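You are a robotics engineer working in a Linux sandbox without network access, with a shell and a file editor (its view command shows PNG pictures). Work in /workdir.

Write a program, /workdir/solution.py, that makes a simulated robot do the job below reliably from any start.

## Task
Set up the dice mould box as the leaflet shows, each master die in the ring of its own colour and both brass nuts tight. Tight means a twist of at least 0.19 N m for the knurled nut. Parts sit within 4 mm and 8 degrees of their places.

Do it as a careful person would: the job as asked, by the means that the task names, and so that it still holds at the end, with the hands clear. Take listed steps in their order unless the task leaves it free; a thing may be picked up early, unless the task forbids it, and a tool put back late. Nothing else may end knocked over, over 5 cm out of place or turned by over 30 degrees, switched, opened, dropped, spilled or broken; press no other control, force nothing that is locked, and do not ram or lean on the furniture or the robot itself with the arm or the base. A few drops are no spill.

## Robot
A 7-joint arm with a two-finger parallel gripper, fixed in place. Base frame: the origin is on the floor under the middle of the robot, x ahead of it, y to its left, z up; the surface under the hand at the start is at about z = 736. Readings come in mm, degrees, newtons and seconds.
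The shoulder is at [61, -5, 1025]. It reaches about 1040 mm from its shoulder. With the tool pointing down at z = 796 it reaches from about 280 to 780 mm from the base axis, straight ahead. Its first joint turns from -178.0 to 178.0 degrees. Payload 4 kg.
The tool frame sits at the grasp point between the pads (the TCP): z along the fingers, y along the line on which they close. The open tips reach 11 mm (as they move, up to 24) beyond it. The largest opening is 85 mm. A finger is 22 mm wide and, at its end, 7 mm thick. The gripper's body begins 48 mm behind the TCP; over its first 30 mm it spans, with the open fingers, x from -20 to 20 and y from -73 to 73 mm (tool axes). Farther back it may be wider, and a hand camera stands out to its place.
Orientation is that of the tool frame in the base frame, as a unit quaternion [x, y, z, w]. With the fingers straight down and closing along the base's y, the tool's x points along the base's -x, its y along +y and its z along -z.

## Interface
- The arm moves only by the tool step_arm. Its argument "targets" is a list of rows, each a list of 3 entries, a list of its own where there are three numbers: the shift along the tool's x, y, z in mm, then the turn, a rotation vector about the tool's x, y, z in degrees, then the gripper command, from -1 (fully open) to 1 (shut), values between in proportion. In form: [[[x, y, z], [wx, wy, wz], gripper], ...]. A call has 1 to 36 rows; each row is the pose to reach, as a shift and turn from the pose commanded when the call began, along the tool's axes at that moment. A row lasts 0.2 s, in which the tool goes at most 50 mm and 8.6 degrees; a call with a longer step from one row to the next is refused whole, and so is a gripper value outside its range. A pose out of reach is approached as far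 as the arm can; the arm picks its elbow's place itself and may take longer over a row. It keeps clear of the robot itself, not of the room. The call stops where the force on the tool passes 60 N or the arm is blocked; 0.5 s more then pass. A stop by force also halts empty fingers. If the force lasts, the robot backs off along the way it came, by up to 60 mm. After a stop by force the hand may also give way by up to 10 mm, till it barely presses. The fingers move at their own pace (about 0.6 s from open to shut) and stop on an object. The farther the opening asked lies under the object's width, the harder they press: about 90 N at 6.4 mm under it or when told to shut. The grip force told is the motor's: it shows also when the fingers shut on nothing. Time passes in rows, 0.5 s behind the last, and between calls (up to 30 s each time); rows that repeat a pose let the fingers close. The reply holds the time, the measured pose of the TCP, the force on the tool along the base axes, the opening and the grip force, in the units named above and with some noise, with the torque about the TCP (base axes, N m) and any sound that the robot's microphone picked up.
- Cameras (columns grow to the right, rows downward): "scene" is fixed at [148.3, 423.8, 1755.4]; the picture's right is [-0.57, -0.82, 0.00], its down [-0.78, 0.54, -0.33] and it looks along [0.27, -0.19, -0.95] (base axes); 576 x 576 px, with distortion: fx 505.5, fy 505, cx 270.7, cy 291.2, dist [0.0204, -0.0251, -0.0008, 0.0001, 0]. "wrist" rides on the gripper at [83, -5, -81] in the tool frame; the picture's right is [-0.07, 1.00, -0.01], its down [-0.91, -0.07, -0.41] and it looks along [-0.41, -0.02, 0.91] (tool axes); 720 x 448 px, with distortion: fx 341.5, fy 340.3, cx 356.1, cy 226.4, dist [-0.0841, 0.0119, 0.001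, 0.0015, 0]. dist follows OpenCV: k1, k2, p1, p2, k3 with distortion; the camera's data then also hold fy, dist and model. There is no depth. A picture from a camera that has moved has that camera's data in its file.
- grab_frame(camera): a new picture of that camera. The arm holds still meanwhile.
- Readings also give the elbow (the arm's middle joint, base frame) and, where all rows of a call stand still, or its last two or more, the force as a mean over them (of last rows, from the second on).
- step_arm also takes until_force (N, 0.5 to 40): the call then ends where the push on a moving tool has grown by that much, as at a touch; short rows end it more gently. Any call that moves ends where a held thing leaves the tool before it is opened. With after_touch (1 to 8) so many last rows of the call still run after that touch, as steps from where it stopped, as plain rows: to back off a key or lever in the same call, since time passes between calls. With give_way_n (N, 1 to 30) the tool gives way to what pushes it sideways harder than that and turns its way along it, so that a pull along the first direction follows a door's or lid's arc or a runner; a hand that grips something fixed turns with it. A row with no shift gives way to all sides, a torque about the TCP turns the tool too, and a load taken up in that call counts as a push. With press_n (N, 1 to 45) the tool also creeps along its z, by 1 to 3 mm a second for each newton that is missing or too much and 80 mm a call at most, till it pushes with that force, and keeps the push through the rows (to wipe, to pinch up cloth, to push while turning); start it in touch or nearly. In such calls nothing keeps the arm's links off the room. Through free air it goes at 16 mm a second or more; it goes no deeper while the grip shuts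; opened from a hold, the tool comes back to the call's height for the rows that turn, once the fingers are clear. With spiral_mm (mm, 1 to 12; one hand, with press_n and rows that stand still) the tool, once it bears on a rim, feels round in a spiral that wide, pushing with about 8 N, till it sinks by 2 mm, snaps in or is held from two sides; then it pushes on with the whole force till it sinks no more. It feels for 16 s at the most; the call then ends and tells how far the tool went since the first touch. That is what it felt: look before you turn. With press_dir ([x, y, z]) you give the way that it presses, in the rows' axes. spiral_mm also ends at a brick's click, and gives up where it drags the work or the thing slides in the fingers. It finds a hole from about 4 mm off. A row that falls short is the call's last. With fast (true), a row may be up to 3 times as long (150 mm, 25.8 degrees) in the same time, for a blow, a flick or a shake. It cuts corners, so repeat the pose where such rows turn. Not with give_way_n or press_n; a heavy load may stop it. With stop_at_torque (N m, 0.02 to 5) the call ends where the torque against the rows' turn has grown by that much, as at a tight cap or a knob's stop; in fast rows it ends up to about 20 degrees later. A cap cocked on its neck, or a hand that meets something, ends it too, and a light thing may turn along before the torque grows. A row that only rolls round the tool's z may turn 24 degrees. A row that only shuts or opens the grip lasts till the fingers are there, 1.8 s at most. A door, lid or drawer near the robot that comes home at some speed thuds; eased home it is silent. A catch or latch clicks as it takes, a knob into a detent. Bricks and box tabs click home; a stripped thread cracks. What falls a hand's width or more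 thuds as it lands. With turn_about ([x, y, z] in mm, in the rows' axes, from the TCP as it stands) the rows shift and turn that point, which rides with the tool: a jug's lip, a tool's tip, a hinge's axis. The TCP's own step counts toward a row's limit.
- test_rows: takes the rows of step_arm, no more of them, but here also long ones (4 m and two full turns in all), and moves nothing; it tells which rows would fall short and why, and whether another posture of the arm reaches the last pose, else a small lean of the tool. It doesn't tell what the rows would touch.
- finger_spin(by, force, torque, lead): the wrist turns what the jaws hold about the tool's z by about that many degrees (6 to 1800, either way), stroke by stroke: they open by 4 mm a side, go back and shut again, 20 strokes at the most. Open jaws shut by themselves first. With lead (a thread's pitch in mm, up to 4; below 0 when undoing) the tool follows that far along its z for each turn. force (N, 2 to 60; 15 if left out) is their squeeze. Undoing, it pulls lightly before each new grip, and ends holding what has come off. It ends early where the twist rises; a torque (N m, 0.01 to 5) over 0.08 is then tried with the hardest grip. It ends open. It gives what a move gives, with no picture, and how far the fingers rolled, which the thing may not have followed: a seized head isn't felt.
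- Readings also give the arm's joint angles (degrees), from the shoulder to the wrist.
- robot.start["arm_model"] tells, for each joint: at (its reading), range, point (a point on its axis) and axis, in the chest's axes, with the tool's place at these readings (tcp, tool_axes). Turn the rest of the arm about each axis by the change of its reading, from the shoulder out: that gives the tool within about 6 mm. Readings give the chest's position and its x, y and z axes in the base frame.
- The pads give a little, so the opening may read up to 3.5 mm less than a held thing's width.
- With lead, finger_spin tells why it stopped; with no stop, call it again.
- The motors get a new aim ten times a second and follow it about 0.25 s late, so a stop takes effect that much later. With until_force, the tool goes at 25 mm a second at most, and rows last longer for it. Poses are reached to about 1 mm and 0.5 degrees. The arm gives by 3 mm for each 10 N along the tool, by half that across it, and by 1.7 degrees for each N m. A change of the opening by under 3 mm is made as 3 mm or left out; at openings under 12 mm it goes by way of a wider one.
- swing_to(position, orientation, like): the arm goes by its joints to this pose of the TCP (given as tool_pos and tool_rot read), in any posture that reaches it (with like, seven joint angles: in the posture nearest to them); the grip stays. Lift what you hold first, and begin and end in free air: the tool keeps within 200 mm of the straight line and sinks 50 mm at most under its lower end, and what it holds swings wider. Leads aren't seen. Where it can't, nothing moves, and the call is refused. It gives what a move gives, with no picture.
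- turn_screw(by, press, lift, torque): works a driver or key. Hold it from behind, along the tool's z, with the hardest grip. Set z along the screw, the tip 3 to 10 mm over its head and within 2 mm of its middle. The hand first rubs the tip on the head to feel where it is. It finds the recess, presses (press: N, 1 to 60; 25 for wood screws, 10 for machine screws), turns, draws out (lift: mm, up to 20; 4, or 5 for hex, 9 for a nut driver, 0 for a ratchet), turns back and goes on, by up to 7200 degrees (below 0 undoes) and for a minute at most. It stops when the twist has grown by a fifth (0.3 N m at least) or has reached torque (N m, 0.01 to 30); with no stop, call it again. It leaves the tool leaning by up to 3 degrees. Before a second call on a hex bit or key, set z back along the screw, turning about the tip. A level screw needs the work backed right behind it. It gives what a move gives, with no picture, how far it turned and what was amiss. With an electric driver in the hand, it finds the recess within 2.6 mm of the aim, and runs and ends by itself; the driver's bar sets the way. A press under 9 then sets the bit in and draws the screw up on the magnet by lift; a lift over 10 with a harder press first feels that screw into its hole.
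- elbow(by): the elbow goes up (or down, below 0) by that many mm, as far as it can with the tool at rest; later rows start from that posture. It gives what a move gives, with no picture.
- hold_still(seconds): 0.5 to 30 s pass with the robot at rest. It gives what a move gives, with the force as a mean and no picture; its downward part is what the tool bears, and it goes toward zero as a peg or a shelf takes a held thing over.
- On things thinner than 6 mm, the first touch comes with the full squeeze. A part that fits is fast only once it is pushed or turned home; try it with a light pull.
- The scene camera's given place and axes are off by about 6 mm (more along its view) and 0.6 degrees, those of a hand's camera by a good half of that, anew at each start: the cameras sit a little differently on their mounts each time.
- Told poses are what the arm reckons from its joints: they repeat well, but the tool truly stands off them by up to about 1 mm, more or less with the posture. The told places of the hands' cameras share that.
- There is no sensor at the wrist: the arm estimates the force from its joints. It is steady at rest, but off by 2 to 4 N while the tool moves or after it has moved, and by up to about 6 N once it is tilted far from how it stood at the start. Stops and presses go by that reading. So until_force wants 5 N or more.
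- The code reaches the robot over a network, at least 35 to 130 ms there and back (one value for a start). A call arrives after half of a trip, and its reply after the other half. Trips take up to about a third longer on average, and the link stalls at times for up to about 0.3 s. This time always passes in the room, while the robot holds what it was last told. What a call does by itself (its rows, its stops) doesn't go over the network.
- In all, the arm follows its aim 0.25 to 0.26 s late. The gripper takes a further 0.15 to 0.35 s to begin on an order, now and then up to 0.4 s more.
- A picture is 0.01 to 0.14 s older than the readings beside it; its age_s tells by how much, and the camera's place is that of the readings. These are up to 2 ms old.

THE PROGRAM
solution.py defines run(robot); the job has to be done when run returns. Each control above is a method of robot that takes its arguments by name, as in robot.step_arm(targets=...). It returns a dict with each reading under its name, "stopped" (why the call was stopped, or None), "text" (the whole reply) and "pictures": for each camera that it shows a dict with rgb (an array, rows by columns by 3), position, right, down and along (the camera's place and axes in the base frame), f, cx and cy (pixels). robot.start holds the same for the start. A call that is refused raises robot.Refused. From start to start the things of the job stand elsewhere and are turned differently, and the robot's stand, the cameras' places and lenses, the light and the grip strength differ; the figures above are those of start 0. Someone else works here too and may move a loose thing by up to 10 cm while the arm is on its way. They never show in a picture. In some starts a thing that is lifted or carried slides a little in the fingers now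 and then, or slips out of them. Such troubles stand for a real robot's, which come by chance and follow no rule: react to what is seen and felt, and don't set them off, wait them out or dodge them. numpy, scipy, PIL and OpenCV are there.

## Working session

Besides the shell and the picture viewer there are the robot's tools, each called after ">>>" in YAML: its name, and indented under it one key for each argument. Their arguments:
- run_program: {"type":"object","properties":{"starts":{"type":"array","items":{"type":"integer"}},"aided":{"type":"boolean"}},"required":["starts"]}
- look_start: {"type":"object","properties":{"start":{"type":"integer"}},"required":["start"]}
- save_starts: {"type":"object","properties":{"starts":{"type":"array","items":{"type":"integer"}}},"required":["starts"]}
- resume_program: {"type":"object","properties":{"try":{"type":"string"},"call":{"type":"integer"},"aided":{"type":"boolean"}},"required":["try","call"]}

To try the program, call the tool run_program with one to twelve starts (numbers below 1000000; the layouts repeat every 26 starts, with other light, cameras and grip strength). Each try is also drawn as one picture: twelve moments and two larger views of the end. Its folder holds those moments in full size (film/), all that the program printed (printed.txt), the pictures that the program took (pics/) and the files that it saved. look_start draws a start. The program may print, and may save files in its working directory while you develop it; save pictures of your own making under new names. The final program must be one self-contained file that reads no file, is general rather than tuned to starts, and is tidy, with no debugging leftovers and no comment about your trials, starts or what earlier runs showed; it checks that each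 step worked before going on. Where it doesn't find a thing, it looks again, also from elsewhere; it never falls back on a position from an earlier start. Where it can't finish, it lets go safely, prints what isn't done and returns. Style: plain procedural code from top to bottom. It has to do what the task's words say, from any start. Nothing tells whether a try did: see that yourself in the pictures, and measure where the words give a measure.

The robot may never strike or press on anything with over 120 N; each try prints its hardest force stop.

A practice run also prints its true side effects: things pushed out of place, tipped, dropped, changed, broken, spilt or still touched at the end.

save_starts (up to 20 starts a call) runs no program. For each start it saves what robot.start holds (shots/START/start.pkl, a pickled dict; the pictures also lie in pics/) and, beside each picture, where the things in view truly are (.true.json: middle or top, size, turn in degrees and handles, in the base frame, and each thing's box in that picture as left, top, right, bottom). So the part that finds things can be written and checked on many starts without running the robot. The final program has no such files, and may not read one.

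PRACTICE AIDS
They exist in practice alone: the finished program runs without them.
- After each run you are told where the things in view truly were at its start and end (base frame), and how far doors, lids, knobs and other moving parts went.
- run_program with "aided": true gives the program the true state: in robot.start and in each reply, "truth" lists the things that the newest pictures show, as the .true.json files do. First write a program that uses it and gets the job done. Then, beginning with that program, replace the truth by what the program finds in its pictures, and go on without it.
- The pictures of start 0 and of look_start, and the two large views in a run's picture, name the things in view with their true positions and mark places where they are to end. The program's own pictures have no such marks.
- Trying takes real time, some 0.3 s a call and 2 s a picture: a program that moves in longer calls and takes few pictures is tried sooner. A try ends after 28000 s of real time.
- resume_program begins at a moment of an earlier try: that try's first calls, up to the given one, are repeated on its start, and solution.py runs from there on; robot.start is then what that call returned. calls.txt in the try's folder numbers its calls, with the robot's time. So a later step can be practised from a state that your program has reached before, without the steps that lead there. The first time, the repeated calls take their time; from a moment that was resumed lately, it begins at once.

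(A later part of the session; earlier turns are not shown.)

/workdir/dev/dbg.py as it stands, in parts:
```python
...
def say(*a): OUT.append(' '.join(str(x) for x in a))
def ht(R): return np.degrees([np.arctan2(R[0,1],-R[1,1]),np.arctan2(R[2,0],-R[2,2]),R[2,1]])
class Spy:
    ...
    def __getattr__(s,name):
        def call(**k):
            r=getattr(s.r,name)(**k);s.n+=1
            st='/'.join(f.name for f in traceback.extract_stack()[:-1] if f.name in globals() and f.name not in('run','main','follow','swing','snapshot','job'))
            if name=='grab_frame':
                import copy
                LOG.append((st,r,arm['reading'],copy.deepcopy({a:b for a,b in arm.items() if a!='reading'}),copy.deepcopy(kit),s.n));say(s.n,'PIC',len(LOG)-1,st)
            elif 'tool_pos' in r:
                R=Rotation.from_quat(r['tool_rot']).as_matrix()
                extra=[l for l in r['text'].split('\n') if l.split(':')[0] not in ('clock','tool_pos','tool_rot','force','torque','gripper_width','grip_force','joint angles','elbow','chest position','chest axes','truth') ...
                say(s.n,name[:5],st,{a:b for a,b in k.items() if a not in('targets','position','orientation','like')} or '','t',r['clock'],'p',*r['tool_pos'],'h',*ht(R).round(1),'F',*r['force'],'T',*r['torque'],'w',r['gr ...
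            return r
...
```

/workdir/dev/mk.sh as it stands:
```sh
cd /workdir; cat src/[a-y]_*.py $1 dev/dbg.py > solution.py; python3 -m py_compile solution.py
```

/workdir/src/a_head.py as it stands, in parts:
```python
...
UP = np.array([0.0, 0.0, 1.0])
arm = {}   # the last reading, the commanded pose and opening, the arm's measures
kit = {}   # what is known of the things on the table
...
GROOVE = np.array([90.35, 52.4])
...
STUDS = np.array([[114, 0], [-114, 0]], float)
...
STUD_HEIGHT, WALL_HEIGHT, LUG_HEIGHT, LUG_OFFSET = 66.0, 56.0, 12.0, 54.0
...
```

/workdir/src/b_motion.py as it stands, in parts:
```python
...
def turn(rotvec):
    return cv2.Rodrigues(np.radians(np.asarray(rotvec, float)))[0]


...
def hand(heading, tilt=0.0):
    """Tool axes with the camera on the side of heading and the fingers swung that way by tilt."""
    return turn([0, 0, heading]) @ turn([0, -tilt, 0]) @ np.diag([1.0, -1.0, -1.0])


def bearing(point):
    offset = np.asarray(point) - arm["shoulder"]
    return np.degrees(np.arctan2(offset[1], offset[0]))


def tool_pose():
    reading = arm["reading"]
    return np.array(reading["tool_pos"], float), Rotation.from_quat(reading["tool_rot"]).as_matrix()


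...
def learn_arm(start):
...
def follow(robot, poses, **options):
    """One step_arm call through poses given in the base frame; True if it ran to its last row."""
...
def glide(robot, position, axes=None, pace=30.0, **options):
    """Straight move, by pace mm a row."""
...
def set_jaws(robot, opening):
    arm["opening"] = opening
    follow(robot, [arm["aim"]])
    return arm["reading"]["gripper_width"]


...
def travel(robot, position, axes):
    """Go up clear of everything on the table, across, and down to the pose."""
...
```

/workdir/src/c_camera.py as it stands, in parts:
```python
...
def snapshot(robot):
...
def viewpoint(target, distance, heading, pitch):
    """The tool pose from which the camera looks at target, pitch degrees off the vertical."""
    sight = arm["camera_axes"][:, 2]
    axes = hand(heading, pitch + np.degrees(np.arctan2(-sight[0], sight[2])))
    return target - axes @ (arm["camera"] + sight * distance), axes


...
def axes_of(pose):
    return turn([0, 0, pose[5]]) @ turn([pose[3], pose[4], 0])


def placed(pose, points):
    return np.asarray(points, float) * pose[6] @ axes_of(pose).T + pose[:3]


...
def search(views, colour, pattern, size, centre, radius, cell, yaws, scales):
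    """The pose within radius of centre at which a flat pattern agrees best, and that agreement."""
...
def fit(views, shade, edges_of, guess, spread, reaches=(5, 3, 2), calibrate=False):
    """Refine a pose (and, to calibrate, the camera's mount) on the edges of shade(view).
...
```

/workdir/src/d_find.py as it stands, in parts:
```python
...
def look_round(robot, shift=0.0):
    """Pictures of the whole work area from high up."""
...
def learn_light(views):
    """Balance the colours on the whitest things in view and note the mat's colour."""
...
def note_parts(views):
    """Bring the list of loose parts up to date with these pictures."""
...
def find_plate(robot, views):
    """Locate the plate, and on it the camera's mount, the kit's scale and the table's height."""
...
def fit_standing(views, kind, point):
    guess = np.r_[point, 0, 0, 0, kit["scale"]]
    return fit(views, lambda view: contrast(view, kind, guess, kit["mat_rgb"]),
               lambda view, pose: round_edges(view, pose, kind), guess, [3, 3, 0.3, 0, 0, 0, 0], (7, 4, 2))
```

>>> run_program:
  starts: [0]

```text
start 0: the program ran to its end; ended at 195 s after 132 calls; force stops 0; side effects: none; picture: runs/008_start0/film.png
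truly, at the start (base frame, mm): mould plate middle [489.0, 135.0, 776.0], turned 8.0 degrees; four-sided master die middle [554.0, 571.0, 753.0], turned -100.0 degrees; six-sided master die middle [359.0, 445.0, 757.0], turned 152.0 degrees; eight-sided master die middle [537.0, 638.0, 756.0], turned -30.0 degrees; ten-sided master die middle [340.0, 527.0, 756.0], turned -93.0 degrees; percentile master die middle [663.0, 478.0, 756.0], turned -70.0 degrees; twelve-sided master die middle [316.0, 360.0, 756.0], turned 20.0 degrees; twenty-sided master die middle [620.0, 536.0, 757.0], turned -162.0 degrees; register cone middle [299.0, 445.0, 747.0], turned -60.0 degrees; register cone middle [487.0, 388.0, 747.0], turned 69.0 degrees; register cone middle [489.0, 499.0, 747.0], turned 55.0 degrees; register cone middle [689.0, 445.0, 747.0], turned -21.0 degrees; short mould wall middle [539.0, -76.0, 766.0], turned -83.0 degrees; short mould wall middle [578.0, -72.0, 766.0], turned -83.0 degrees; long mould wall middle [617.0, -67.0, 766.0], turned -83.0 degrees; long mould wall middle [656.0, -63.0, 766.0], turned -83.0 degrees
truly, at the end (base frame, mm): mould plate middle [487.0, 137.0, 776.0], turned 7.0 degrees; four-sided master die middle [554.0, 571.0, 753.0], turned -100.0 degrees; six-sided master die middle [473.0, 116.0, 768.0], turned 104.0 degrees; eight-sided master die middle [537.0, 638.0, 756.0], turned -30.0 degrees; ten-sided master die middle [540.0, 124.0, 767.0], turned -147.0 degrees; percentile master die middle [663.0, 478.0, 756.0], turned -70.0 degrees; twelve-sided master die middle [318.0, 264.0, 756.0], turned 18.0 degrees; twenty-sided master die middle [620.0, 536.0, 757.0], turned -162.0 degrees; register cone middle [554.0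, 182.0, 758.0], turned -113.0 degrees; register cone middle [411.0, 164.0, 758.0], turned 35.0 degrees; register cone middle [489.0, 499.0, 747.0], turned 55.0 degrees; register cone middle [689.0, 445.0, 747.0], turned -21.0 degrees; long mould wall middle [617.0, -67.0, 766.0], turned -83.0 degrees; long mould wall middle [656.0, -63.0, 766.0], turned -83.0 degrees; clamp frame middle [692.0, 236.0, 746.0], turned -90.0 degrees; knurled nut middle [431.0, 599.0, 745.0], turned 173.0 degrees
real 169
```

```bash
cd /workdir; grep -v "PIC\|travel" $(ls -d runs/*/ | tail -1)trace.txt | cut -c1-330
```

```text
[487.91 134.52 753.8    0.03   0.07   8.3    0.94] [-5.38 -0.44 -5.48 -0.18  0.46 -0.07] ['purple', 'blue', 'pink', 'green', 'yellow', 'orange', 'red']
blue [315.43 358.42 736.89] 1.9602346120451526
orange [358.22 442.31 736.89] 1.9509508057393008
nut [585.63 390.24 736.89] 1.9437541488212469
green [340.42 524.22 736.89] 1.9287506886292753
cone [488.64 496.26 736.89] 1.915500127337479
nut [430.15 596.23 736.89] 1.9094918173132198
cone [299.15 442.91 736.89] 1.9066342595165808
red [551.83 566.67 736.89] 1.882807107629298
cone [687.06 442.95 736.89] 1.8758920921513451
cone [486.2  384.77 736.89] 1.872994346604497
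pink [659.36 474.71 736.89] 1.7922687285397396
yellow [534.83 633.43 736.89] 1.7441856637882136
purple [618.81 535.25 736.89] 1.7112567638044724
26 step_ set_jaws  t 51.8 p 494.5 139.5 864.2 h 146.8 0.3 0.2 F 1.7 -1.4 -0.1 T 0.14 0.32 0.06 w 34.8 0.1 mean force: [1.7, -1.43, -0.09]
31 step_ glide  t 61.5 p 314.9 359.2 816.4 h 54.6 -0.1 0.2 F 1.1 -0.8 0.6 T 0.11 0.16 0.02 w 34.8 0.2
blue [315.43 358.42 736.89] [313.6  360.21 736.91   0.     0.     0.     0.94] 0.26229508196721313 (array([313.6 , 360.21, 736.91,   0.  ,   0.  ,   0.  ,   0.94]), np.float64(0.6153846153846154)) (array([315.43, 358.42, 736.89,   0.  ,   0.  ,   0.  ,   0.94]), np.float64(0.0))
33 step_ glide  t 63.0 p 313.7 359.9 767.8 h 54.6 -0.1 0.1 F 1.0 -1.5 0.3 T 0.14 0.07 0.12 w 34.8 0.0
off [ 0.2  -0.26 30.89]
35 step_ set_jaws  t 64.2 p 313.8 360.1 767.9 h 54.6 -0.1 0.1 F 0.9 -1.3 0.5 T 0.1 0.06 0.09 w 18.0 0.1 mean force: [0.89, -1.34, 0.45]
[ 0.18 -0.3   0.05  0.    0.    0.04  0.  ] 0.9766233766233766
target [485.31 151.84 784.75]
41 step_ glide  t 70.3 p 485.3 152.0 787.0 h 8.3 0.0 -0.1 F 1.0 -0.4 0.7 T 0.0 0.13 0.12 w 17.6 0.0
42 step_ glide {'until_force': 6} t 73.1 p 485.2 151.6 777.3 h 8.3 0.0 -0.1 F 1.6 -1.3 1.6 T -0.01 0.24 -0.04 w 17.6 0.0
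44 step_  {'press_n': 10} t 74.7 p 485.3 151.8 777.2 h 8.3 0.0 0.0 F -0.2 -2.0 10.1 T -0.08 0.32 -0.04 w 17.6 1.0 mean force: [0.03, -1.85, 9.32]
46 step_ set_jaws  t 76.2 p 485.1 151.8 777.1 h 8.3 -0.1 -0.0 F 1.7 -1.5 0.7 T 0.08 0.16 0.01 w 26.8 0.1 mean force: [1.65, -1.39, 0.79]
47 step_ glide  t 77.3 p 485.1 152.1 833.6 h 8.3 0.1 -0.1 F 1.4 0.0 -1.0 T -0.12 0.08 -0.08 w 26.8 0.2
[0.64 0.04 0.08 0.   0.   0.02 0.  ] 0.9913232104121475
49 step_ set_jaws  t 78.6 p 485.1 152.1 833.3 h 8.3 0.0 0.0 F 0.9 0.0 -1.0 T -0.14 0.03 -0.1 w 34.8 0.0 mean force: [0.97, -0.04, -1.07]
54 step_ glide  t 84.2 p 339.8 524.2 816.5 h 61.8 -0.1 0.1 F 0.8 -1.1 -0.8 T -0.01 0.03 0.09 w 34.8 0.0
green [340.42 524.22 736.89] [340.18 526.12 736.91   0.     0.     0.     0.94] 0.8333333333333334 (array([339.59, 526.57, 736.89,   0.  ,   0.  ,   0.  ,   0.94]), np.float64(0.8461538461538461)) (array([340.34, 526.1 , 736.86,   0.  ,   0.  ,   0.  ,   0.94]), np.float64(0.9714285714285714))
56 step_ glide  t 85.7 p 340.2 526.1 767.5 h 61.8 -0.1 0.1 F 1.0 -2.0 1.1 T 0.25 -0.02 -0.04 w 34.8 0.1
off [ 0.01 -0.03 30.59]
58 step_ set_jaws  t 86.9 p 340.2 526.0 767.8 h 61.8 -0.1 0.1 F 1.0 -1.9 1.3 T 0.24 -0.01 -0.02 w 20.5 25.6 mean force: [1.03, -1.93, 1.26]
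[ 0.44 -0.07  0.05  0.    0.   -0.01  0.  ] 0.8464285714285714
target [541.22 123.18 784.36]
64 step_ glide  t 93.4 p 541.5 123.2 786.0 h 8.4 -0.1 0.3 F 0.5 -1.2 0.9 T 0.14 -0.08 0.0 w 20.5 24.8
65 step_  {'press_n': 10, 'spiral_mm': 3} t 111.0 p 542.3 125.0 778.1 h 8.4 -0.1 0.1 F -4.0 0.3 7.8 T -0.04 -0.05 0.03 w 20.5 25.1 mean force: [0.18, -1.26, 7.94] the tool went since the first touch: [1.3, 1.2, -1.1]
67 step_ set_jaws  t 112.6 p 542.2 125.1 778.1 h 8.3 -0.0 0.2 F 0.6 -1.3 1.2 T -0.02 -0.06 0.07 w 26.4 0.1 mean force: [0.63, -1.21, 1.24]
68 step_ glide  t 113.8 p 543.3 122.4 834.9 h 8.3 0.1 0.2 F 0.2 -0.7 -1.0 T -0.15 -0.09 -0.1 w 26.4 0.1
[ 1.28  1.88  0.16  0.    0.   -0.02  0.  ] 0.9041769041769042
70 step_ set_jaws  t 115.1 p 543.3 122.5 834.6 h 8.3 -0.0 0.2 F 0.2 -0.7 -0.9 T -0.15 -0.09 -0.11 w 34.3 0.1 mean force: [0.21, -0.66, -1.01]
75 step_ glide  t 120.5 p 358.7 442.8 816.6 h 55.8 -0.2 0.3 F 0.4 -1.6 1.0 T 0.09 -0.1 -0.01 w 34.3 0.1
orange [358.22 442.31 736.89] [358.57 443.71 737.     0.     0.     0.     0.94] 0.819672131147541 (array([358.44, 443.93, 736.89,   0.  ,   0.  ,   0.  ,   0.94]), np.float64(0.88)) (array([358.66, 443.5 , 736.88,   0.  ,   0.  ,   0.  ,   0.94]), np.float64(0.8333333333333334))
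77 step_ glide  t 122.0 p 358.9 443.5 767.4 h 55.8 -0.1 0.2 F -0.6 -1.2 1.5 T 0.01 -0.18 0.16 w 34.3 0.0
off [-0.01 -0.39 30.4 ]
79 step_ set_jaws  t 123.2 p 359.0 443.7 767.9 h 55.8 -0.1 0.2 F -0.5 -1.1 1.6 T 0.0 -0.17 0.16 w 21.6 34.5 mean force: [-0.57, -1.18, 1.64]
[ 1.69  2.15 -0.24  0.    0.   -0.02  0.  ] 0.8741418764302059
target [476.59 116.66 783.97]
85 step_ glide  t 129.6 p 476.5 116.6 786.0 h 8.3 -0.2 -0.0 F 0.5 -2.4 0.1 T 0.18 0.16 0.13 w 21.6 33.9
86 step_  {'press_n': 10, 'spiral_mm': 3} t 133.4 p 474.8 116.2 779.4 h 8.4 -0.1 0.2 F 1.7 -1.4 0.1 T 0.06 0.15 0.22 w 21.6 34.1 mean force: [0.17, -2.49, 7.65] the tool went since the first touch: [-2.8, -0.7, -5.6] stopped in row 5: it sank and bears again, or is held from two sides; the commanded pose is now the measured one
88 step_ set_jaws  t 134.7 p 475.0 116.3 779.3 h 8.4 -0.1 0.2 F 1.8 -0.8 0.2 T 0.07 0.16 0.22 w 26.8 0.3 mean force: [1.8, -1.01, 0.22]
89 step_ glide  t 135.8 p 475.1 116.3 839.9 h 8.4 -0.1 0.2 F 0.4 -1.6 -0.6 T 0.05 0.08 -0.06 w 26.8 0.0
[ 1.12  1.97 -0.27  0.    0.   -0.05  0.  ] 0.96484375
91 step_ set_jaws  t 136.7 p 475.3 116.4 839.2 h 8.4 -0.1 0.2 F 0.5 -1.5 -0.5 T 0.06 0.06 -0.09 w 26.8 0.1 mean force: [0.47, -1.53, -0.48]
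96 step_ glide  t 142.2 p 299.3 443.4 816.8 h 61.6 -0.1 0.1 F 1.9 -1.4 0.9 T 0.12 0.28 0.02 w 26.8 0.1
cone [299.15 442.91 736.89] [298.74 444.4  736.86   0.     0.     0.     0.94] 0.9583333333333334 (array([298.92, 444.52, 736.83,   0.  ,   0.  ,   0.  ,   0.94]), np.float64(0.8833333333333333)) (array([298.66, 444.24, 736.81,   0.  ,   0.  ,   0.  ,   0.94]), np.float64(1.0))
98 step_ glide  t 143.7 p 298.4 444.4 767.9 h 61.6 -0.1 -0.1 F 0.6 -1.1 1.2 T 0.04 0.13 0.13 w 26.8 0.1
off [ 0.17  0.3  31.04]
100 step_ set_jaws  t 145.6 p 298.5 444.4 768.2 h 61.6 0.0 0.0 F 0.6 -1.0 1.3 T 0.04 0.13 0.13 w 11.2 48.2 mean force: [0.68, -1.01, 1.31]
[ 1.66  1.96  0.48  0.    0.   -0.01  0.  ] 0.9150943396226415
target [555.67 183.13 785.24]
106 step_ glide  t 152.3 p 555.2 182.8 787.4 h 8.6 0.0 -0.1 F 1.5 -1.4 1.8 T 0.23 0.17 0.17 w 11.2 31.5
107 step_  {'press_n': 10, 'spiral_mm': 3} t 169.9 p 553.2 181.5 779.1 h 7.8 1.0 0.1 F 6.6 -3.9 6.8 T 0.08 0.03 -0.07 w 11.2 30.6 mean force: [0.52, -2.4, 7.72] the tool went since the first touch: [-2.2, -1.9, -0.3]
109 step_ set_jaws  t 171.5 p 553.2 181.7 779.0 h 7.8 1.0 0.1 F 1.4 -1.8 -0.9 T 0.13 0.13 -0.07 w 16.7 0.1 mean force: [1.42, -1.84, -0.83]
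110 step_ glide  t 172.7 p 548.9 182.1 833.3 h 8.3 0.3 0.1 F 0.4 -0.6 -0.7 T -0.03 0.11 -0.08 w 17.2 0.2
[ 0.23  0.66  0.38  0.    0.   -0.57  0.  ] 0.9628378378378378
112 step_ set_jaws  t 174.0 p 548.5 182.4 832.9 h 8.3 0.0 -0.3 F 1.2 -0.6 -0.3 T -0.03 0.18 -0.11 w 25.3 0.0 mean force: [0.98, -0.56, -0.41]
117 step_ glide  t 179.0 p 486.3 384.7 816.3 h 41.9 -0.2 0.2 F 1.0 -2.6 0.6 T 0.44 0.0 0.17 w 25.3 0.0
cone [486.2  384.77 736.89] [486.45 386.94 736.77   0.     0.     0.     0.94] 0.95 (array([486.44, 386.95, 736.83,   0.  ,   0.  ,   0.  ,   0.94]), np.float64(0.9)) (array([486.46, 386.94, 736.8 ,   0.  ,   0.  ,   0.  ,   0.94]), np.float64(1.0))
119 step_ glide  t 180.5 p 486.3 387.0 767.7 h 41.9 -0.0 0.1 F -0.8 -1.9 1.3 T 0.2 -0.05 0.08 w 25.3 0.1
off [ 0.07  0.15 30.93]
121 step_ set_jaws  t 181.7 p 486.1 387.2 767.9 h 41.9 -0.0 0.1 F -0.7 -2.1 1.1 T 0.2 -0.04 0.11 w 11.2 47.1 mean force: [-0.68, -2.04, 1.12]
[ 0.22  1.07  0.11  0.    0.   -0.59  0.  ] 0.9338624338624338
target [412.5  163.15 784.95]
127 step_ glide  t 188.1 p 412.2 163.1 786.6 h 8.4 -0.0 0.1 F 2.0 -1.1 0.4 T -0.03 0.17 -0.1 w 11.2 46.9
128 step_  {'press_n': 10, 'spiral_mm': 3} t 192.3 p 409.2 163.5 779.4 h 8.5 0.1 -0.1 F 0.7 -1.5 0.6 T -0.03 0.19 0.03 w 11.2 46.5 mean force: [1.33, -2.15, 7.51] the tool went since the first touch: [-3.4, -0.3, -5.6] stopped in row 5: it sank and bears again, or is held from two sides; the commanded pose is now the measured on
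130 step_ set_jaws  t 193.3 p 409.3 163.5 779.3 h 8.5 0.1 -0.1 F 0.8 -1.2 0.0 T -0.02 0.17 0.03 w 16.7 0.1 mean force: [0.81, -1.3, 0.12]
131 step_ glide  t 194.5 p 409.6 163.4 840.2 h 8.5 0.2 -0.1 F 1.1 -0.8 -0.1 T -0.04 0.01 -0.01 w 16.7 0.0
[-0.98  1.98  0.02  0.    0.   -0.7   0.  ] 0.9816933638443935
```

```bash
cd /workdir; sed -i "s/'chest axes','truth')/'chest axes','truth','mean force')/" dev/dbg.py
cat > dev/x2.py <<'EOF'
def run(robot):
    learn_arm(robot.start)
    c=robot.start['pictures']['scene']
    kit.update(table=740.,scale=.97,loose=[],middle=c['position']+c['along']*(740-c['position'][2])/c['along'][2])
    V=look_round(robot);learn_light(V)
    find_plate(robot,V);note_parts(V);s=kit['scale']
    def replate(v):
        pl,share=fit([v],greyness,plate_edges,kit['plate'],[3,3,.5,0,0,1,0],(6,3,2));say('plate',(pl-kit['plate'])[[0,1,2,5]],round(share,2));kit['plate'][[0,1,5]]=pl[[0,1,5]];return pl
    def hold(P,A):
        p,R=tool_pose();return R.T@(P-p),R.T@A
    def toolfor(P,A,held):
        R=A@held[1].T;return P-R@held[0],R
    def seat(p,R,depth):
        say('target',p,ht(R))
        glide(robot,p+UP*2,R,pace=8)
        glide(robot,p-UP*(depth+4),pace=1,until_force=6)
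        d=p[2]-tool_pose()[0][2];say('depth',d)
        if d<2.5:
            follow(robot,[arm['aim']]*5,press_n=10,spiral_mm=2);say('depth',p[2]-tool_pose()[0][2])
        snapshot(robot)
    rack,sc=search(V,rack_colour,rack_pattern,170,kit['middle']+UP*16,550,3,range(0,180,4),[s])
    frame,sc=search(V,frame_colour,frame_pattern,170,kit['middle']+UP*8,550,3,range(0,180,4),[s])
    rack[2]=kit['table']+16*s;frame[2]=kit['table']+8*s;rack[5]-=180
    travel(robot,*viewpoint(rack[:3],300,bearing(rack[:3]),0));v=snapshot(robot)
    rack,sc=search([v],rack_colour,rack_pattern,170,rack[:3],20,1,rack[5]+np.arange(-5,6),[s])
    rack,share=fit([v],warmth,rack_edges,rack,[3,3,.3,0,0,2,0],(6,3,2));say('rack',rack,sc,share)
    for slot,spot,yaw in [(2,(0,GROOVE[1]),0),(3,(0,-GROOVE[1]),0),(0,(GROOVE[0],0),90),(1,(-GROOVE[0],0),90)]:
        P=placed(rack,[0,(slot-1.5)*42,-12]);R=hand(rack[5]+180)
        set_jaws(robot,22);travel(robot,P+UP*100,R);v=snapshot(robot)
        r2,share=fit([v],warmth,rack_edges,rack,[1,1,.3,0,0,.3,0],(4,2));say('rack',r2-rack,share)
        glide(robot,P+UP*56,pace=15);set_jaws(robot,0)
        held=hold(P,np.eye(3));held[0][1]=0;held=(held[0],np.diag([1.,-1,-1]));say(held[0])
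        glide(robot,P+UP*76,pace=5)
        arm['hanging']=35
        p,R=toolfor(placed(kit['plate'],np.r_[spot,0]),turn([0,0,kit['plate'][5]+yaw]),held)
        travel(robot,p+UP*12,R);pl=replate(snapshot(robot))
        p,R=toolfor(placed(pl,np.r_[spot,0]),turn([0,0,pl[5]+yaw]),held)
        seat(p,R,6)
        set_jaws(robot,16);glide(robot,arm['aim'][0]+UP*60);replate(snapshot(robot))
    set_jaws(robot,30)
    travel(robot,*viewpoint(frame[:3],260,bearing(frame[:3]),0));v=snapshot(robot)
    frame,sc=search([v],frame_colour,frame_pattern,170,frame[:3],120,1.2,frame[5]+np.arange(-5,6),[s])
    frame,share=fit([v],warmth,frame_edges,frame,[3,3,.3,0,0,2,0],(6,3,2));say('frame',frame,sc,share)
    P=placed(frame,[0,LUG_OFFSET,0]);R=hand(frame[5])
    travel(robot,P+UP*90,R);v=snapshot(robot)
    frame,share=fit([v],warmth,frame_edges,frame,[3,3,.3,0,0,2,0],(6,3,2));say('frame',frame,sc,share)
    P=placed(frame,[0,LUG_OFFSET,0])
    glide(robot,P+UP*25,pace=15);set_jaws(robot,0)
    held=hold(frame[:3],axes_of(frame));say(held[0])
    def inhand(held):
        v=snapshot(robot);p,R=tool_pose();A=R@held[1];yaw=np.degrees(np.arctan2(A[1,0],A[0,0]))
        g=np.r_[p+R@held[0],Rotation.from_matrix(turn([0,0,-yaw])@A).as_rotvec(degrees=True)[:2],yaw,s]
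        f,share=fit([v],warmth,frame_edges,g,[2,2,3,3,3,1,0],(12,8,5,3,2));say('inhand',f-g,share)
        return hold(f[:3],axes_of(f)),v
    glide(robot,P+UP*60,pace=8);held,v=inhand(held)
    p,R=toolfor(placed(kit['plate'],[0,0,66]),turn([0,0,kit['plate'][5]]),held)
    travel(robot,p+UP*12,R);held,v=inhand(held);pl=replate(v)
    p,R=toolfor(placed(pl,[0,0,66]),turn([0,0,pl[5]]),held)
    seat(p,R,16)
    set_jaws(robot,30);glide(robot,arm['aim'][0]+UP*60);replate(snapshot(robot))
    for stud,(_,P,_) in zip(STUDS,[p for p in kit['loose'] if p[0]=='nut']):
        R=hand(bearing(P));set_jaws(robot,42);arm['hanging']=0
        travel(robot,P+UP*65,R);b=snapshot(robot)
        pose,share=fit_standing([b],'nut',P);say('nut',P,pose,share)
        glide(robot,pose[:3]+UP*29,pace=15);snapshot(robot);set_jaws(robot,24)
        held=hold(pose[:3],np.eye(3))[0];held[1]=0
        T=placed(kit['plate'],np.r_[stud,66]);R=hand(bearing(T))
        travel(robot,T+UP*8-R@held,R);pl=replate(snapshot(robot))
        T=placed(pl,np.r_[stud,66]);p=T-R@held;say('target',p)
        glide(robot,p+UP*2,R,pace=8);glide(robot,p-UP*10,pace=1,until_force=5);snapshot(robot)
        for i in range(3):
            arm['reading']=robot.finger_spin(by=1800,force=20,torque=0.25,lead=1);arm['aim']=tool_pose();arm['opening']=arm['reading']['gripper_width']
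            replate(snapshot(robot))
            if arm['reading']['stopped']: break
        set_jaws(robot,42);glide(robot,arm['aim'][0]+UP*60);replate(snapshot(robot))
EOF
sh dev/mk.sh dev/x2.py
```

```text
(no output)
```

>>> run_program:
  starts: [0]

```text
start 0: the program ran to its end; ended at 470 s after 164 calls; force stops 0; side effects: none; picture: runs/009_start0/film.png
truly, at the start (base frame, mm): mould plate middle [489.0, 135.0, 776.0], turned 8.0 degrees; four-sided master die middle [554.0, 571.0, 753.0], turned -100.0 degrees; six-sided master die middle [359.0, 445.0, 757.0], turned 152.0 degrees; eight-sided master die middle [537.0, 638.0, 756.0], turned -30.0 degrees; ten-sided master die middle [340.0, 527.0, 756.0], turned -93.0 degrees; percentile master die middle [663.0, 478.0, 756.0], turned -70.0 degrees; twelve-sided master die middle [316.0, 360.0, 756.0], turned 20.0 degrees; twenty-sided master die middle [620.0, 536.0, 757.0], turned -162.0 degrees; register cone middle [299.0, 445.0, 747.0], turned -60.0 degrees; register cone middle [487.0, 388.0, 747.0], turned 69.0 degrees; register cone middle [489.0, 499.0, 747.0], turned 55.0 degrees; register cone middle [689.0, 445.0, 747.0], turned -21.0 degrees; short mould wall middle [539.0, -76.0, 766.0], turned -83.0 degrees; short mould wall middle [578.0, -72.0, 766.0], turned -83.0 degrees; long mould wall middle [617.0, -67.0, 766.0], turned -83.0 degrees; long mould wall middle [656.0, -63.0, 766.0], turned -83.0 degrees
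truly, at the end (base frame, mm): mould plate middle [487.0, 135.0, 776.0], turned 8.0 degrees; four-sided master die middle [554.0, 571.0, 753.0], turned -100.0 degrees; six-sided master die middle [359.0, 445.0, 757.0], turned 152.0 degrees; eight-sided master die middle [537.0, 638.0, 756.0], turned -30.0 degrees; ten-sided master die middle [340.0, 527.0, 756.0], turned -93.0 degrees; percentile master die middle [663.0, 478.0, 756.0], turned -70.0 degrees; twelve-sided master die middle [316.0, 360.0, 756.0], turned 20.0 degrees; twenty-sided master die middle [620.0, 536.0, 757.0], turned -162.0 degrees; register cone middle [299.0, 445.0, 747.0], turned -60.0 degrees; register cone middle [487.0, 388.0, 747.0], turned 69.0 degrees; register cone middle [489.0, 499.0, 747.0], turned 55.0 degrees; register cone middle [689.0, 445.0, 747.0], turned -21.0 degrees; short mould wall middle [571.0, 147.0, 770.0], turned -82.0 degrees; long mould wall middle [480.0, 184.0, 770.0], turned -172.0 degrees; long mould wall middle [495.0, 86.0, 770.0], turned -172.0 degrees; clamp frame middle [488.0, 134.0, 806.0], turned -172.0 degrees
real 409
```

```bash
cd /workdir; grep -v "PIC\|travel" $(ls -d runs/*/ | tail -1)trace.txt | cut -c1-420
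```

```text
rack [596.31 -69.77 751.96   0.     0.   -83.01   0.94] 0.6017703413963318 0.9717514124293786
29 step_ set_jaws  t 60.2 p 551.0 -76.9 944.5 h -7.7 24.3 -0.0 F 0.7 -2.1 0.3 T 0.29 0.05 0.14 w 22.0 0.1
rack [ 0.52  0.07 -0.03  0.    0.    0.16  0.  ] 0.7714285714285715
33 step_ glide  t 68.2 p 615.9 -67.6 796.7 h 96.9 0.2 0.0 F 1.4 -1.1 1.3 T -0.02 0.04 0.02 w 21.6 0.1
34 step_ set_jaws  t 69.4 p 616.0 -67.6 796.3 h 96.7 0.2 0.1 F 2.0 -0.8 1.4 T -0.02 -0.06 -0.05 w 4.8 86.6
[ 0.02  0.   55.6 ]
35 step_ glide  t 71.0 p 616.3 -67.8 817.2 h 96.9 0.2 0.0 F 1.1 -1.7 -1.5 T 0.24 0.17 0.01 w 4.8 86.4
plate [ 0.55  0.25 -0.04  0.11] 0.9
target [481.13 183.29 809.6 ] [8.63 0.   0.  ]
40 step_ glide  t 81.5 p 480.3 183.3 811.5 h 8.8 -0.0 0.2 F 2.0 -1.0 0.1 T 0.11 0.06 0.07 w 4.8 85.7
41 step_ glide {'until_force': 6} t 84.6 p 481.8 183.3 799.8 h 8.5 0.1 0.1 F 0.8 -2.1 -0.1 T 0.23 0.01 -0.1 w 4.8 86.0
depth 9.799878440390785
43 step_ set_jaws  t 85.8 p 481.8 183.3 799.8 h 8.5 0.1 0.1 F 1.1 -2.1 0.1 T 0.22 0.12 0.14 w 16.1 0.0
44 step_ glide  t 87.0 p 481.0 183.7 860.1 h 8.4 0.2 0.1 F 1.7 -1.9 -0.4 T 0.23 0.05 -0.05 w 16.1 0.3
plate [-0.07 -0.12  0.13  0.04] 0.9
46 step_ set_jaws  t 88.3 p 481.1 183.9 859.9 h 8.5 0.1 0.1 F 1.7 -1.9 -0.4 T 0.22 0.07 -0.06 w 22.0 0.0
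rack [ 0.75 -0.35 -0.03  0.    0.    0.13  0.  ] 0.8141025641025641
51 step_ glide  t 98.5 p 655.2 -62.9 796.0 h 96.9 0.2 0.0 F 0.9 -1.1 0.9 T -0.02 0.17 0.17 w 22.0 0.0
52 step_ set_jaws  t 99.9 p 655.3 -62.7 797.1 h 96.8 0.2 0.0 F 1.5 -1.4 0.2 T 0.11 0.06 -0.02 w 4.8 86.3
[ 0.01  0.   56.4 ]
53 step_ glide  t 101.5 p 654.7 -62.9 816.7 h 96.9 0.2 0.0 F -0.1 -1.4 -1.3 T 0.12 -0.18 -0.1 w 4.8 86.3
plate [-0.6  -0.1  -0.02 -0.11] 0.69
target [495.17  85.84 810.44] [8.57 0.   0.  ]
58 step_ glide  t 111.3 p 495.4 85.9 811.7 h 8.7 0.1 0.0 F 1.4 -1.3 0.5 T 0.05 0.17 0.02 w 4.8 86.3
59 step_ glide {'until_force': 6} t 114.5 p 495.3 85.8 800.9 h 8.4 0.0 0.0 F 0.0 -0.5 3.4 T -0.12 0.12 0.07 w 4.8 86.2
depth 9.540869804326462
61 step_ set_jaws  t 115.7 p 495.3 85.8 800.9 h 8.4 0.0 0.0 F -0.2 -0.3 1.6 T -0.13 -0.04 0.2 w 16.1 0.0
62 step_ glide  t 116.9 p 495.2 86.3 860.7 h 8.4 0.1 0.0 F 0.9 0.0 0.1 T -0.08 0.02 0.03 w 16.1 0.1
plate [-0.02 -0.1  -0.15  0.05] 0.73
64 step_ set_jaws  t 118.1 p 495.3 86.3 860.5 h 8.4 0.1 0.0 F 0.9 0.0 0.2 T -0.08 0.02 0.02 w 22.0 0.0
rack [ 0.19  0.69 -0.16  0.    0.    0.12  0.  ] 1.0
69 step_ glide  t 127.9 p 538.0 -77.0 796.2 h 97.0 0.2 0.1 F 1.2 -0.5 -0.5 T -0.11 0.11 0.14 w 22.0 0.2
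70 step_ set_jaws  t 129.3 p 537.9 -76.8 797.1 h 96.9 0.2 0.1 F 1.6 -0.6 -0.5 T -0.06 -0.02 0.05 w 4.8 86.8
[-0.36  0.   56.4 ]
71 step_ glide  t 130.8 p 537.4 -76.9 816.7 h 97.0 0.2 0.1 F 1.0 -1.7 -1.3 T 0.15 0.09 -0.09 w 4.8 85.9
plate [ 0.49 -0.24  0.03  0.02] 0.79
target [572.09 147.2  810.43] [98.63  0.    0.  ]
76 step_ glide  t 136.6 p 572.1 147.2 812.2 h 98.5 -0.1 0.1 F 0.4 -1.2 0.9 T 0.05 -0.02 0.22 w 4.8 86.7
77 step_ glide {'until_force': 6} t 139.7 p 572.2 147.1 801.0 h 98.5 -0.0 0.2 F 1.0 -2.5 1.9 T 0.3 0.04 0.19 w 4.8 86.2
depth 9.430473443890946
79 step_ set_jaws  t 141.0 p 571.1 146.6 800.3 h 98.5 0.1 0.2 F -2.3 -2.2 2.7 T 0.09 -0.15 0.01 w 15.6 0.1
80 step_ glide  t 142.1 p 571.6 147.3 861.1 h 98.5 0.1 0.2 F 1.7 -0.3 -0.6 T -0.04 0.28 -0.13 w 16.1 0.1
plate [ 2.37  0.49 -0.08  0.02] 0.79
82 step_ set_jaws  t 143.4 p 571.7 147.4 860.8 h 98.5 0.1 0.1 F 1.8 -0.2 -0.7 T -0.04 0.28 -0.12 w 22.0 0.1
rack [ 0.46  0.37 -0.14  0.    0.    0.1   0.  ] 1.0
87 step_ glide  t 149.0 p 576.4 -72.2 796.5 h 97.3 0.0 0.0 F 0.6 -1.3 0.0 T 0.07 -0.04 0.0 w 22.0 0.1
88 step_ set_jaws  t 150.3 p 576.8 -72.1 796.9 h 96.7 0.1 0.1 F 1.8 -1.1 0.4 T 0.14 -0.03 -0.01 w 4.8 85.9
[-0.13  0.   56.2 ]
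89 step_ glide  t 151.9 p 577.0 -72.1 817.5 h 96.8 0.1 0.1 F 0.8 -0.7 -1.6 T -0.02 0.06 -0.12 w 4.8 86.3
plate [-0.59  1.03  0.11 -0.02] 0.71
target [406.27 123.04 810.42] [98.63  0.    0.  ]
94 step_ glide  t 157.8 p 406.0 123.4 812.2 h 98.5 -0.0 0.2 F 1.9 -1.6 0.9 T 0.15 0.26 -0.01 w 4.8 86.1
95 step_ glide {'until_force': 6} t 161.0 p 406.5 123.2 800.4 h 98.5 -0.0 0.2 F 1.1 -1.3 0.6 T 0.0 0.2 0.17 w 4.8 86.6
depth 10.015263748777897
97 step_ set_jaws  t 162.2 p 407.5 123.5 800.7 h 98.5 -0.0 0.2 F 3.4 -0.5 0.0 T -0.08 0.2 0.06 w 15.6 0.0
98 step_ glide  t 163.4 p 405.7 123.1 860.3 h 98.5 -0.0 0.2 F -0.2 -1.6 -0.1 T 0.11 -0.1 -0.02 w 16.1 0.1
plate [-3.48 -0.32  0.12 -0.01] 0.68
100 step_ set_jaws  t 164.6 p 405.9 122.8 860.7 h 98.5 -0.0 0.2 F 0.2 -1.3 0.2 T 0.11 0.02 0.04 w 29.9 0.0
frame [691.76 235.29 744.31   0.     0.    90.04   0.94] 0.6176631450653076 0.9413680781758957
frame [692.12 236.05 744.2    0.     0.    90.1    0.94] 0.6176631450653076 0.9831223628691983
109 step_ glide  t 179.0 p 641.6 236.2 769.2 h 89.8 0.0 0.0 F 0.6 -1.8 1.0 T 0.25 0.06 0.19 w 29.9 0.0
110 step_ set_jaws  t 180.3 p 641.6 236.1 769.1 h 89.8 0.0 0.0 F 0.5 -1.9 0.9 T 0.32 0.09 0.17 w 11.2 90.0
[ 0.09 50.52 24.9 ]
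111 step_ glide  t 181.9 p 641.3 235.9 804.7 h 89.8 0.0 0.0 F 1.3 -0.7 -1.4 T -0.1 0.29 -0.03 w 11.2 89.9
inhand [ 0.3   0.54 -0.41 -0.3   0.12  0.16  0.  ] 0.8064516129032258
inhand [-0.33  0.02 -0.56 -0.81  0.18 -0.15  0.  ] 0.8064516129032258
plate [ 0.83 -0.92  0.37  0.04] 0.56
target [479.73 184.04 843.2 ] [ 8.39  0.29 -1.11]
117 step_ glide  t 190.5 p 479.9 184.4 845.3 h 8.5 0.1 -1.1 F 1.8 -0.1 -0.1 T -0.19 0.29 0.13 w 11.2 90.3
118 step_ glide {'until_force': 6} t 195.4 p 480.0 183.9 829.2 h 8.4 0.1 -0.4 F 1.5 -0.4 2.2 T -0.17 0.29 -0.02 w 11.2 89.6 stopped in row 21: the force on the tool changed by as much as was asked; the commanded pose now lies on the row's line, as far along as the tool got
depth 14.004060414434889
120 step_ set_jaws  t 196.8 p 479.7 183.8 828.9 h 8.4 0.1 -1.3 F 1.2 -1.1 0.2 T 0.09 0.15 0.08 w 29.9 0.0
121 step_ glide  t 198.0 p 479.7 183.5 889.5 h 8.4 0.2 -1.4 F 0.9 -0.8 -1.2 T -0.09 -0.01 -0.1 w 29.9 0.0
plate [0.22 0.15 0.17 0.03] 0.54
123 step_ set_jaws  t 199.2 p 479.8 183.6 889.3 h 8.4 0.1 -1.1 F 0.9 -0.8 -1.2 T -0.09 0.0 -0.1 w 42.0 0.1
nut [586.09 390.71 737.16] [588.09 392.36 737.01   0.     0.     0.     0.94] 0.8333333333333334
127 step_ glide  t 204.7 p 588.9 392.4 766.4 h 36.6 -0.2 -0.1 F 0.7 -1.2 0.2 T 0.01 0.04 -0.04 w 42.0 0.0
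129 step_ set_jaws  t 205.9 p 588.5 392.3 766.2 h 36.5 -0.3 -0.1 F 0.1 -0.9 -0.5 T -0.01 -0.09 0.08 w 25.3 7.8
plate [-0.28 -0.74  0.25 -0.04] 0.42
target [593.32 149.92 845.36]
134 step_ glide  t 211.8 p 593.2 150.1 847.9 h 15.9 -0.0 0.1 F -0.2 -0.3 0.0 T -0.07 -0.08 0.18 w 25.3 7.7
135 step_ glide {'until_force': 5} t 214.8 p 593.5 150.0 839.6 h 15.9 -0.0 0.1 F 1.6 -1.3 1.5 T 0.04 0.15 0.18 w 25.3 77.2 stopped in row 12: the force on the tool changed by as much as was asked; the commanded pose now lies on the row's line, as far along as the tool got
137 finge  {'by': 1800, 'force': 20, 'torque': 0.25, 'lead': 1} t 215.8 p 593.4 150.0 839.5 h 15.9 -0.0 0.1 F 1.6 -1.3 1.0 T 0.04 0.15 0.18 w 25.3 86.4 fingers rolled: 0.0 strokes: 0 stopped: the grip shut on nothing
plate [ 0.09 -0.04  0.57 -0.03] 0.45
139 step_ set_jaws  t 217.1 p 593.5 150.0 839.5 h 15.9 -0.0 0.1 F 1.7 -1.3 1.0 T 0.05 0.16 0.17 w 41.6 0.1
140 step_ glide  t 218.2 p 593.1 149.8 900.0 h 15.9 -0.0 0.1 F 0.9 -1.1 0.2 T 0.1 0.12 0.02 w 42.0 0.0
plate [-0.53 -0.07  0.39  0.  ] 0.51
142 step_ set_jaws  t 219.1 p 593.2 149.9 900.2 h 15.9 -0.0 0.1 F 0.9 -0.8 0.3 T 0.04 0.05 0.02 w 42.0 0.0
nut [430.29 597.   737.16] [431.77 598.97 737.01   0.     0.     0.     0.94] 0.85
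146 step_ glide  t 224.8 p 431.8 598.8 765.9 h 58.0 -0.1 -0.1 F 1.6 -2.5 -0.4 T 0.23 0.09 -0.02 w 42.0 0.1
148 step_ set_jaws  t 226.1 p 431.7 598.7 765.8 h 58.0 -0.1 -0.1 F 1.5 -2.6 -0.8 T 0.25 0.09 -0.02 w 24.0 0.2
plate [-0.16  1.31 -0.05 -0.03] 0.42
target [380.76 118.95 844.78]
153 step_ glide  t 234.6 p 380.8 119.2 846.9 h 20.1 -0.3 -0.1 F 0.9 -1.9 -0.8 T 0.19 -0.08 0.09 w 24.0 0.0
154 step_ glide {'until_force': 5} t 237.8 p 380.4 118.9 835.0 h 20.1 -0.3 -0.1 F 0.4 -1.5 0.6 T 0.06 0.04 0.04 w 24.0 0.0
156 finge  {'by': 1800, 'force': 20, 'torque': 0.25, 'lead': 1} t 313.1 p 380.8 119.1 835.0 h -93.1 0.0 0.2 F 0.9 0.1 1.4 T -0.09 0.02 0.04 w 12.8 0.0 fingers rolled: 473.0 strokes: 9
plate [-0.51 -0.27 -0.31  0.05] 0.57
158 finge  {'by': 1800, 'force': 20, 'torque': 0.25, 'lead': 1} t 385.0 p 381.0 119.5 836.0 h -103.4 -0.3 0.4 F 1.2 -1.7 0.3 T 0.12 0.01 0.03 w 12.8 0.1 fingers rolled: 550.0 strokes: 8
plate [ 0.1   0.32  0.07 -0.09] 0.61
160 finge  {'by': 1800, 'force': 20, 'torque': 0.25, 'lead': 1} t 467.2 p 381.4 118.7 835.3 h -77.4 -0.4 0.4 F -0.1 0.0 -0.5 T -0.08 -0.2 0.09 w 12.8 0.2 fingers rolled: 293.0 strokes: 9 stopped: the twist at the wrist rose to the torque asked for
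plate [ 0.4  -0.06 -0.27  0.22] 0.51
162 step_ set_jaws  t 468.5 p 381.4 118.7 835.3 h -77.4 -0.4 0.4 F -0.1 0.0 -0.4 T -0.08 -0.2 0.09 w 42.0 0.1
163 step_ glide  t 469.7 p 381.4 118.5 895.1 h -77.4 -0.4 0.3 F 1.3 -0.7 -1.4 T -0.01 0.13 -0.11 w 42.0 0.0
plate [-0.53 -0.01 -0.23 -0.08] 0.59
```

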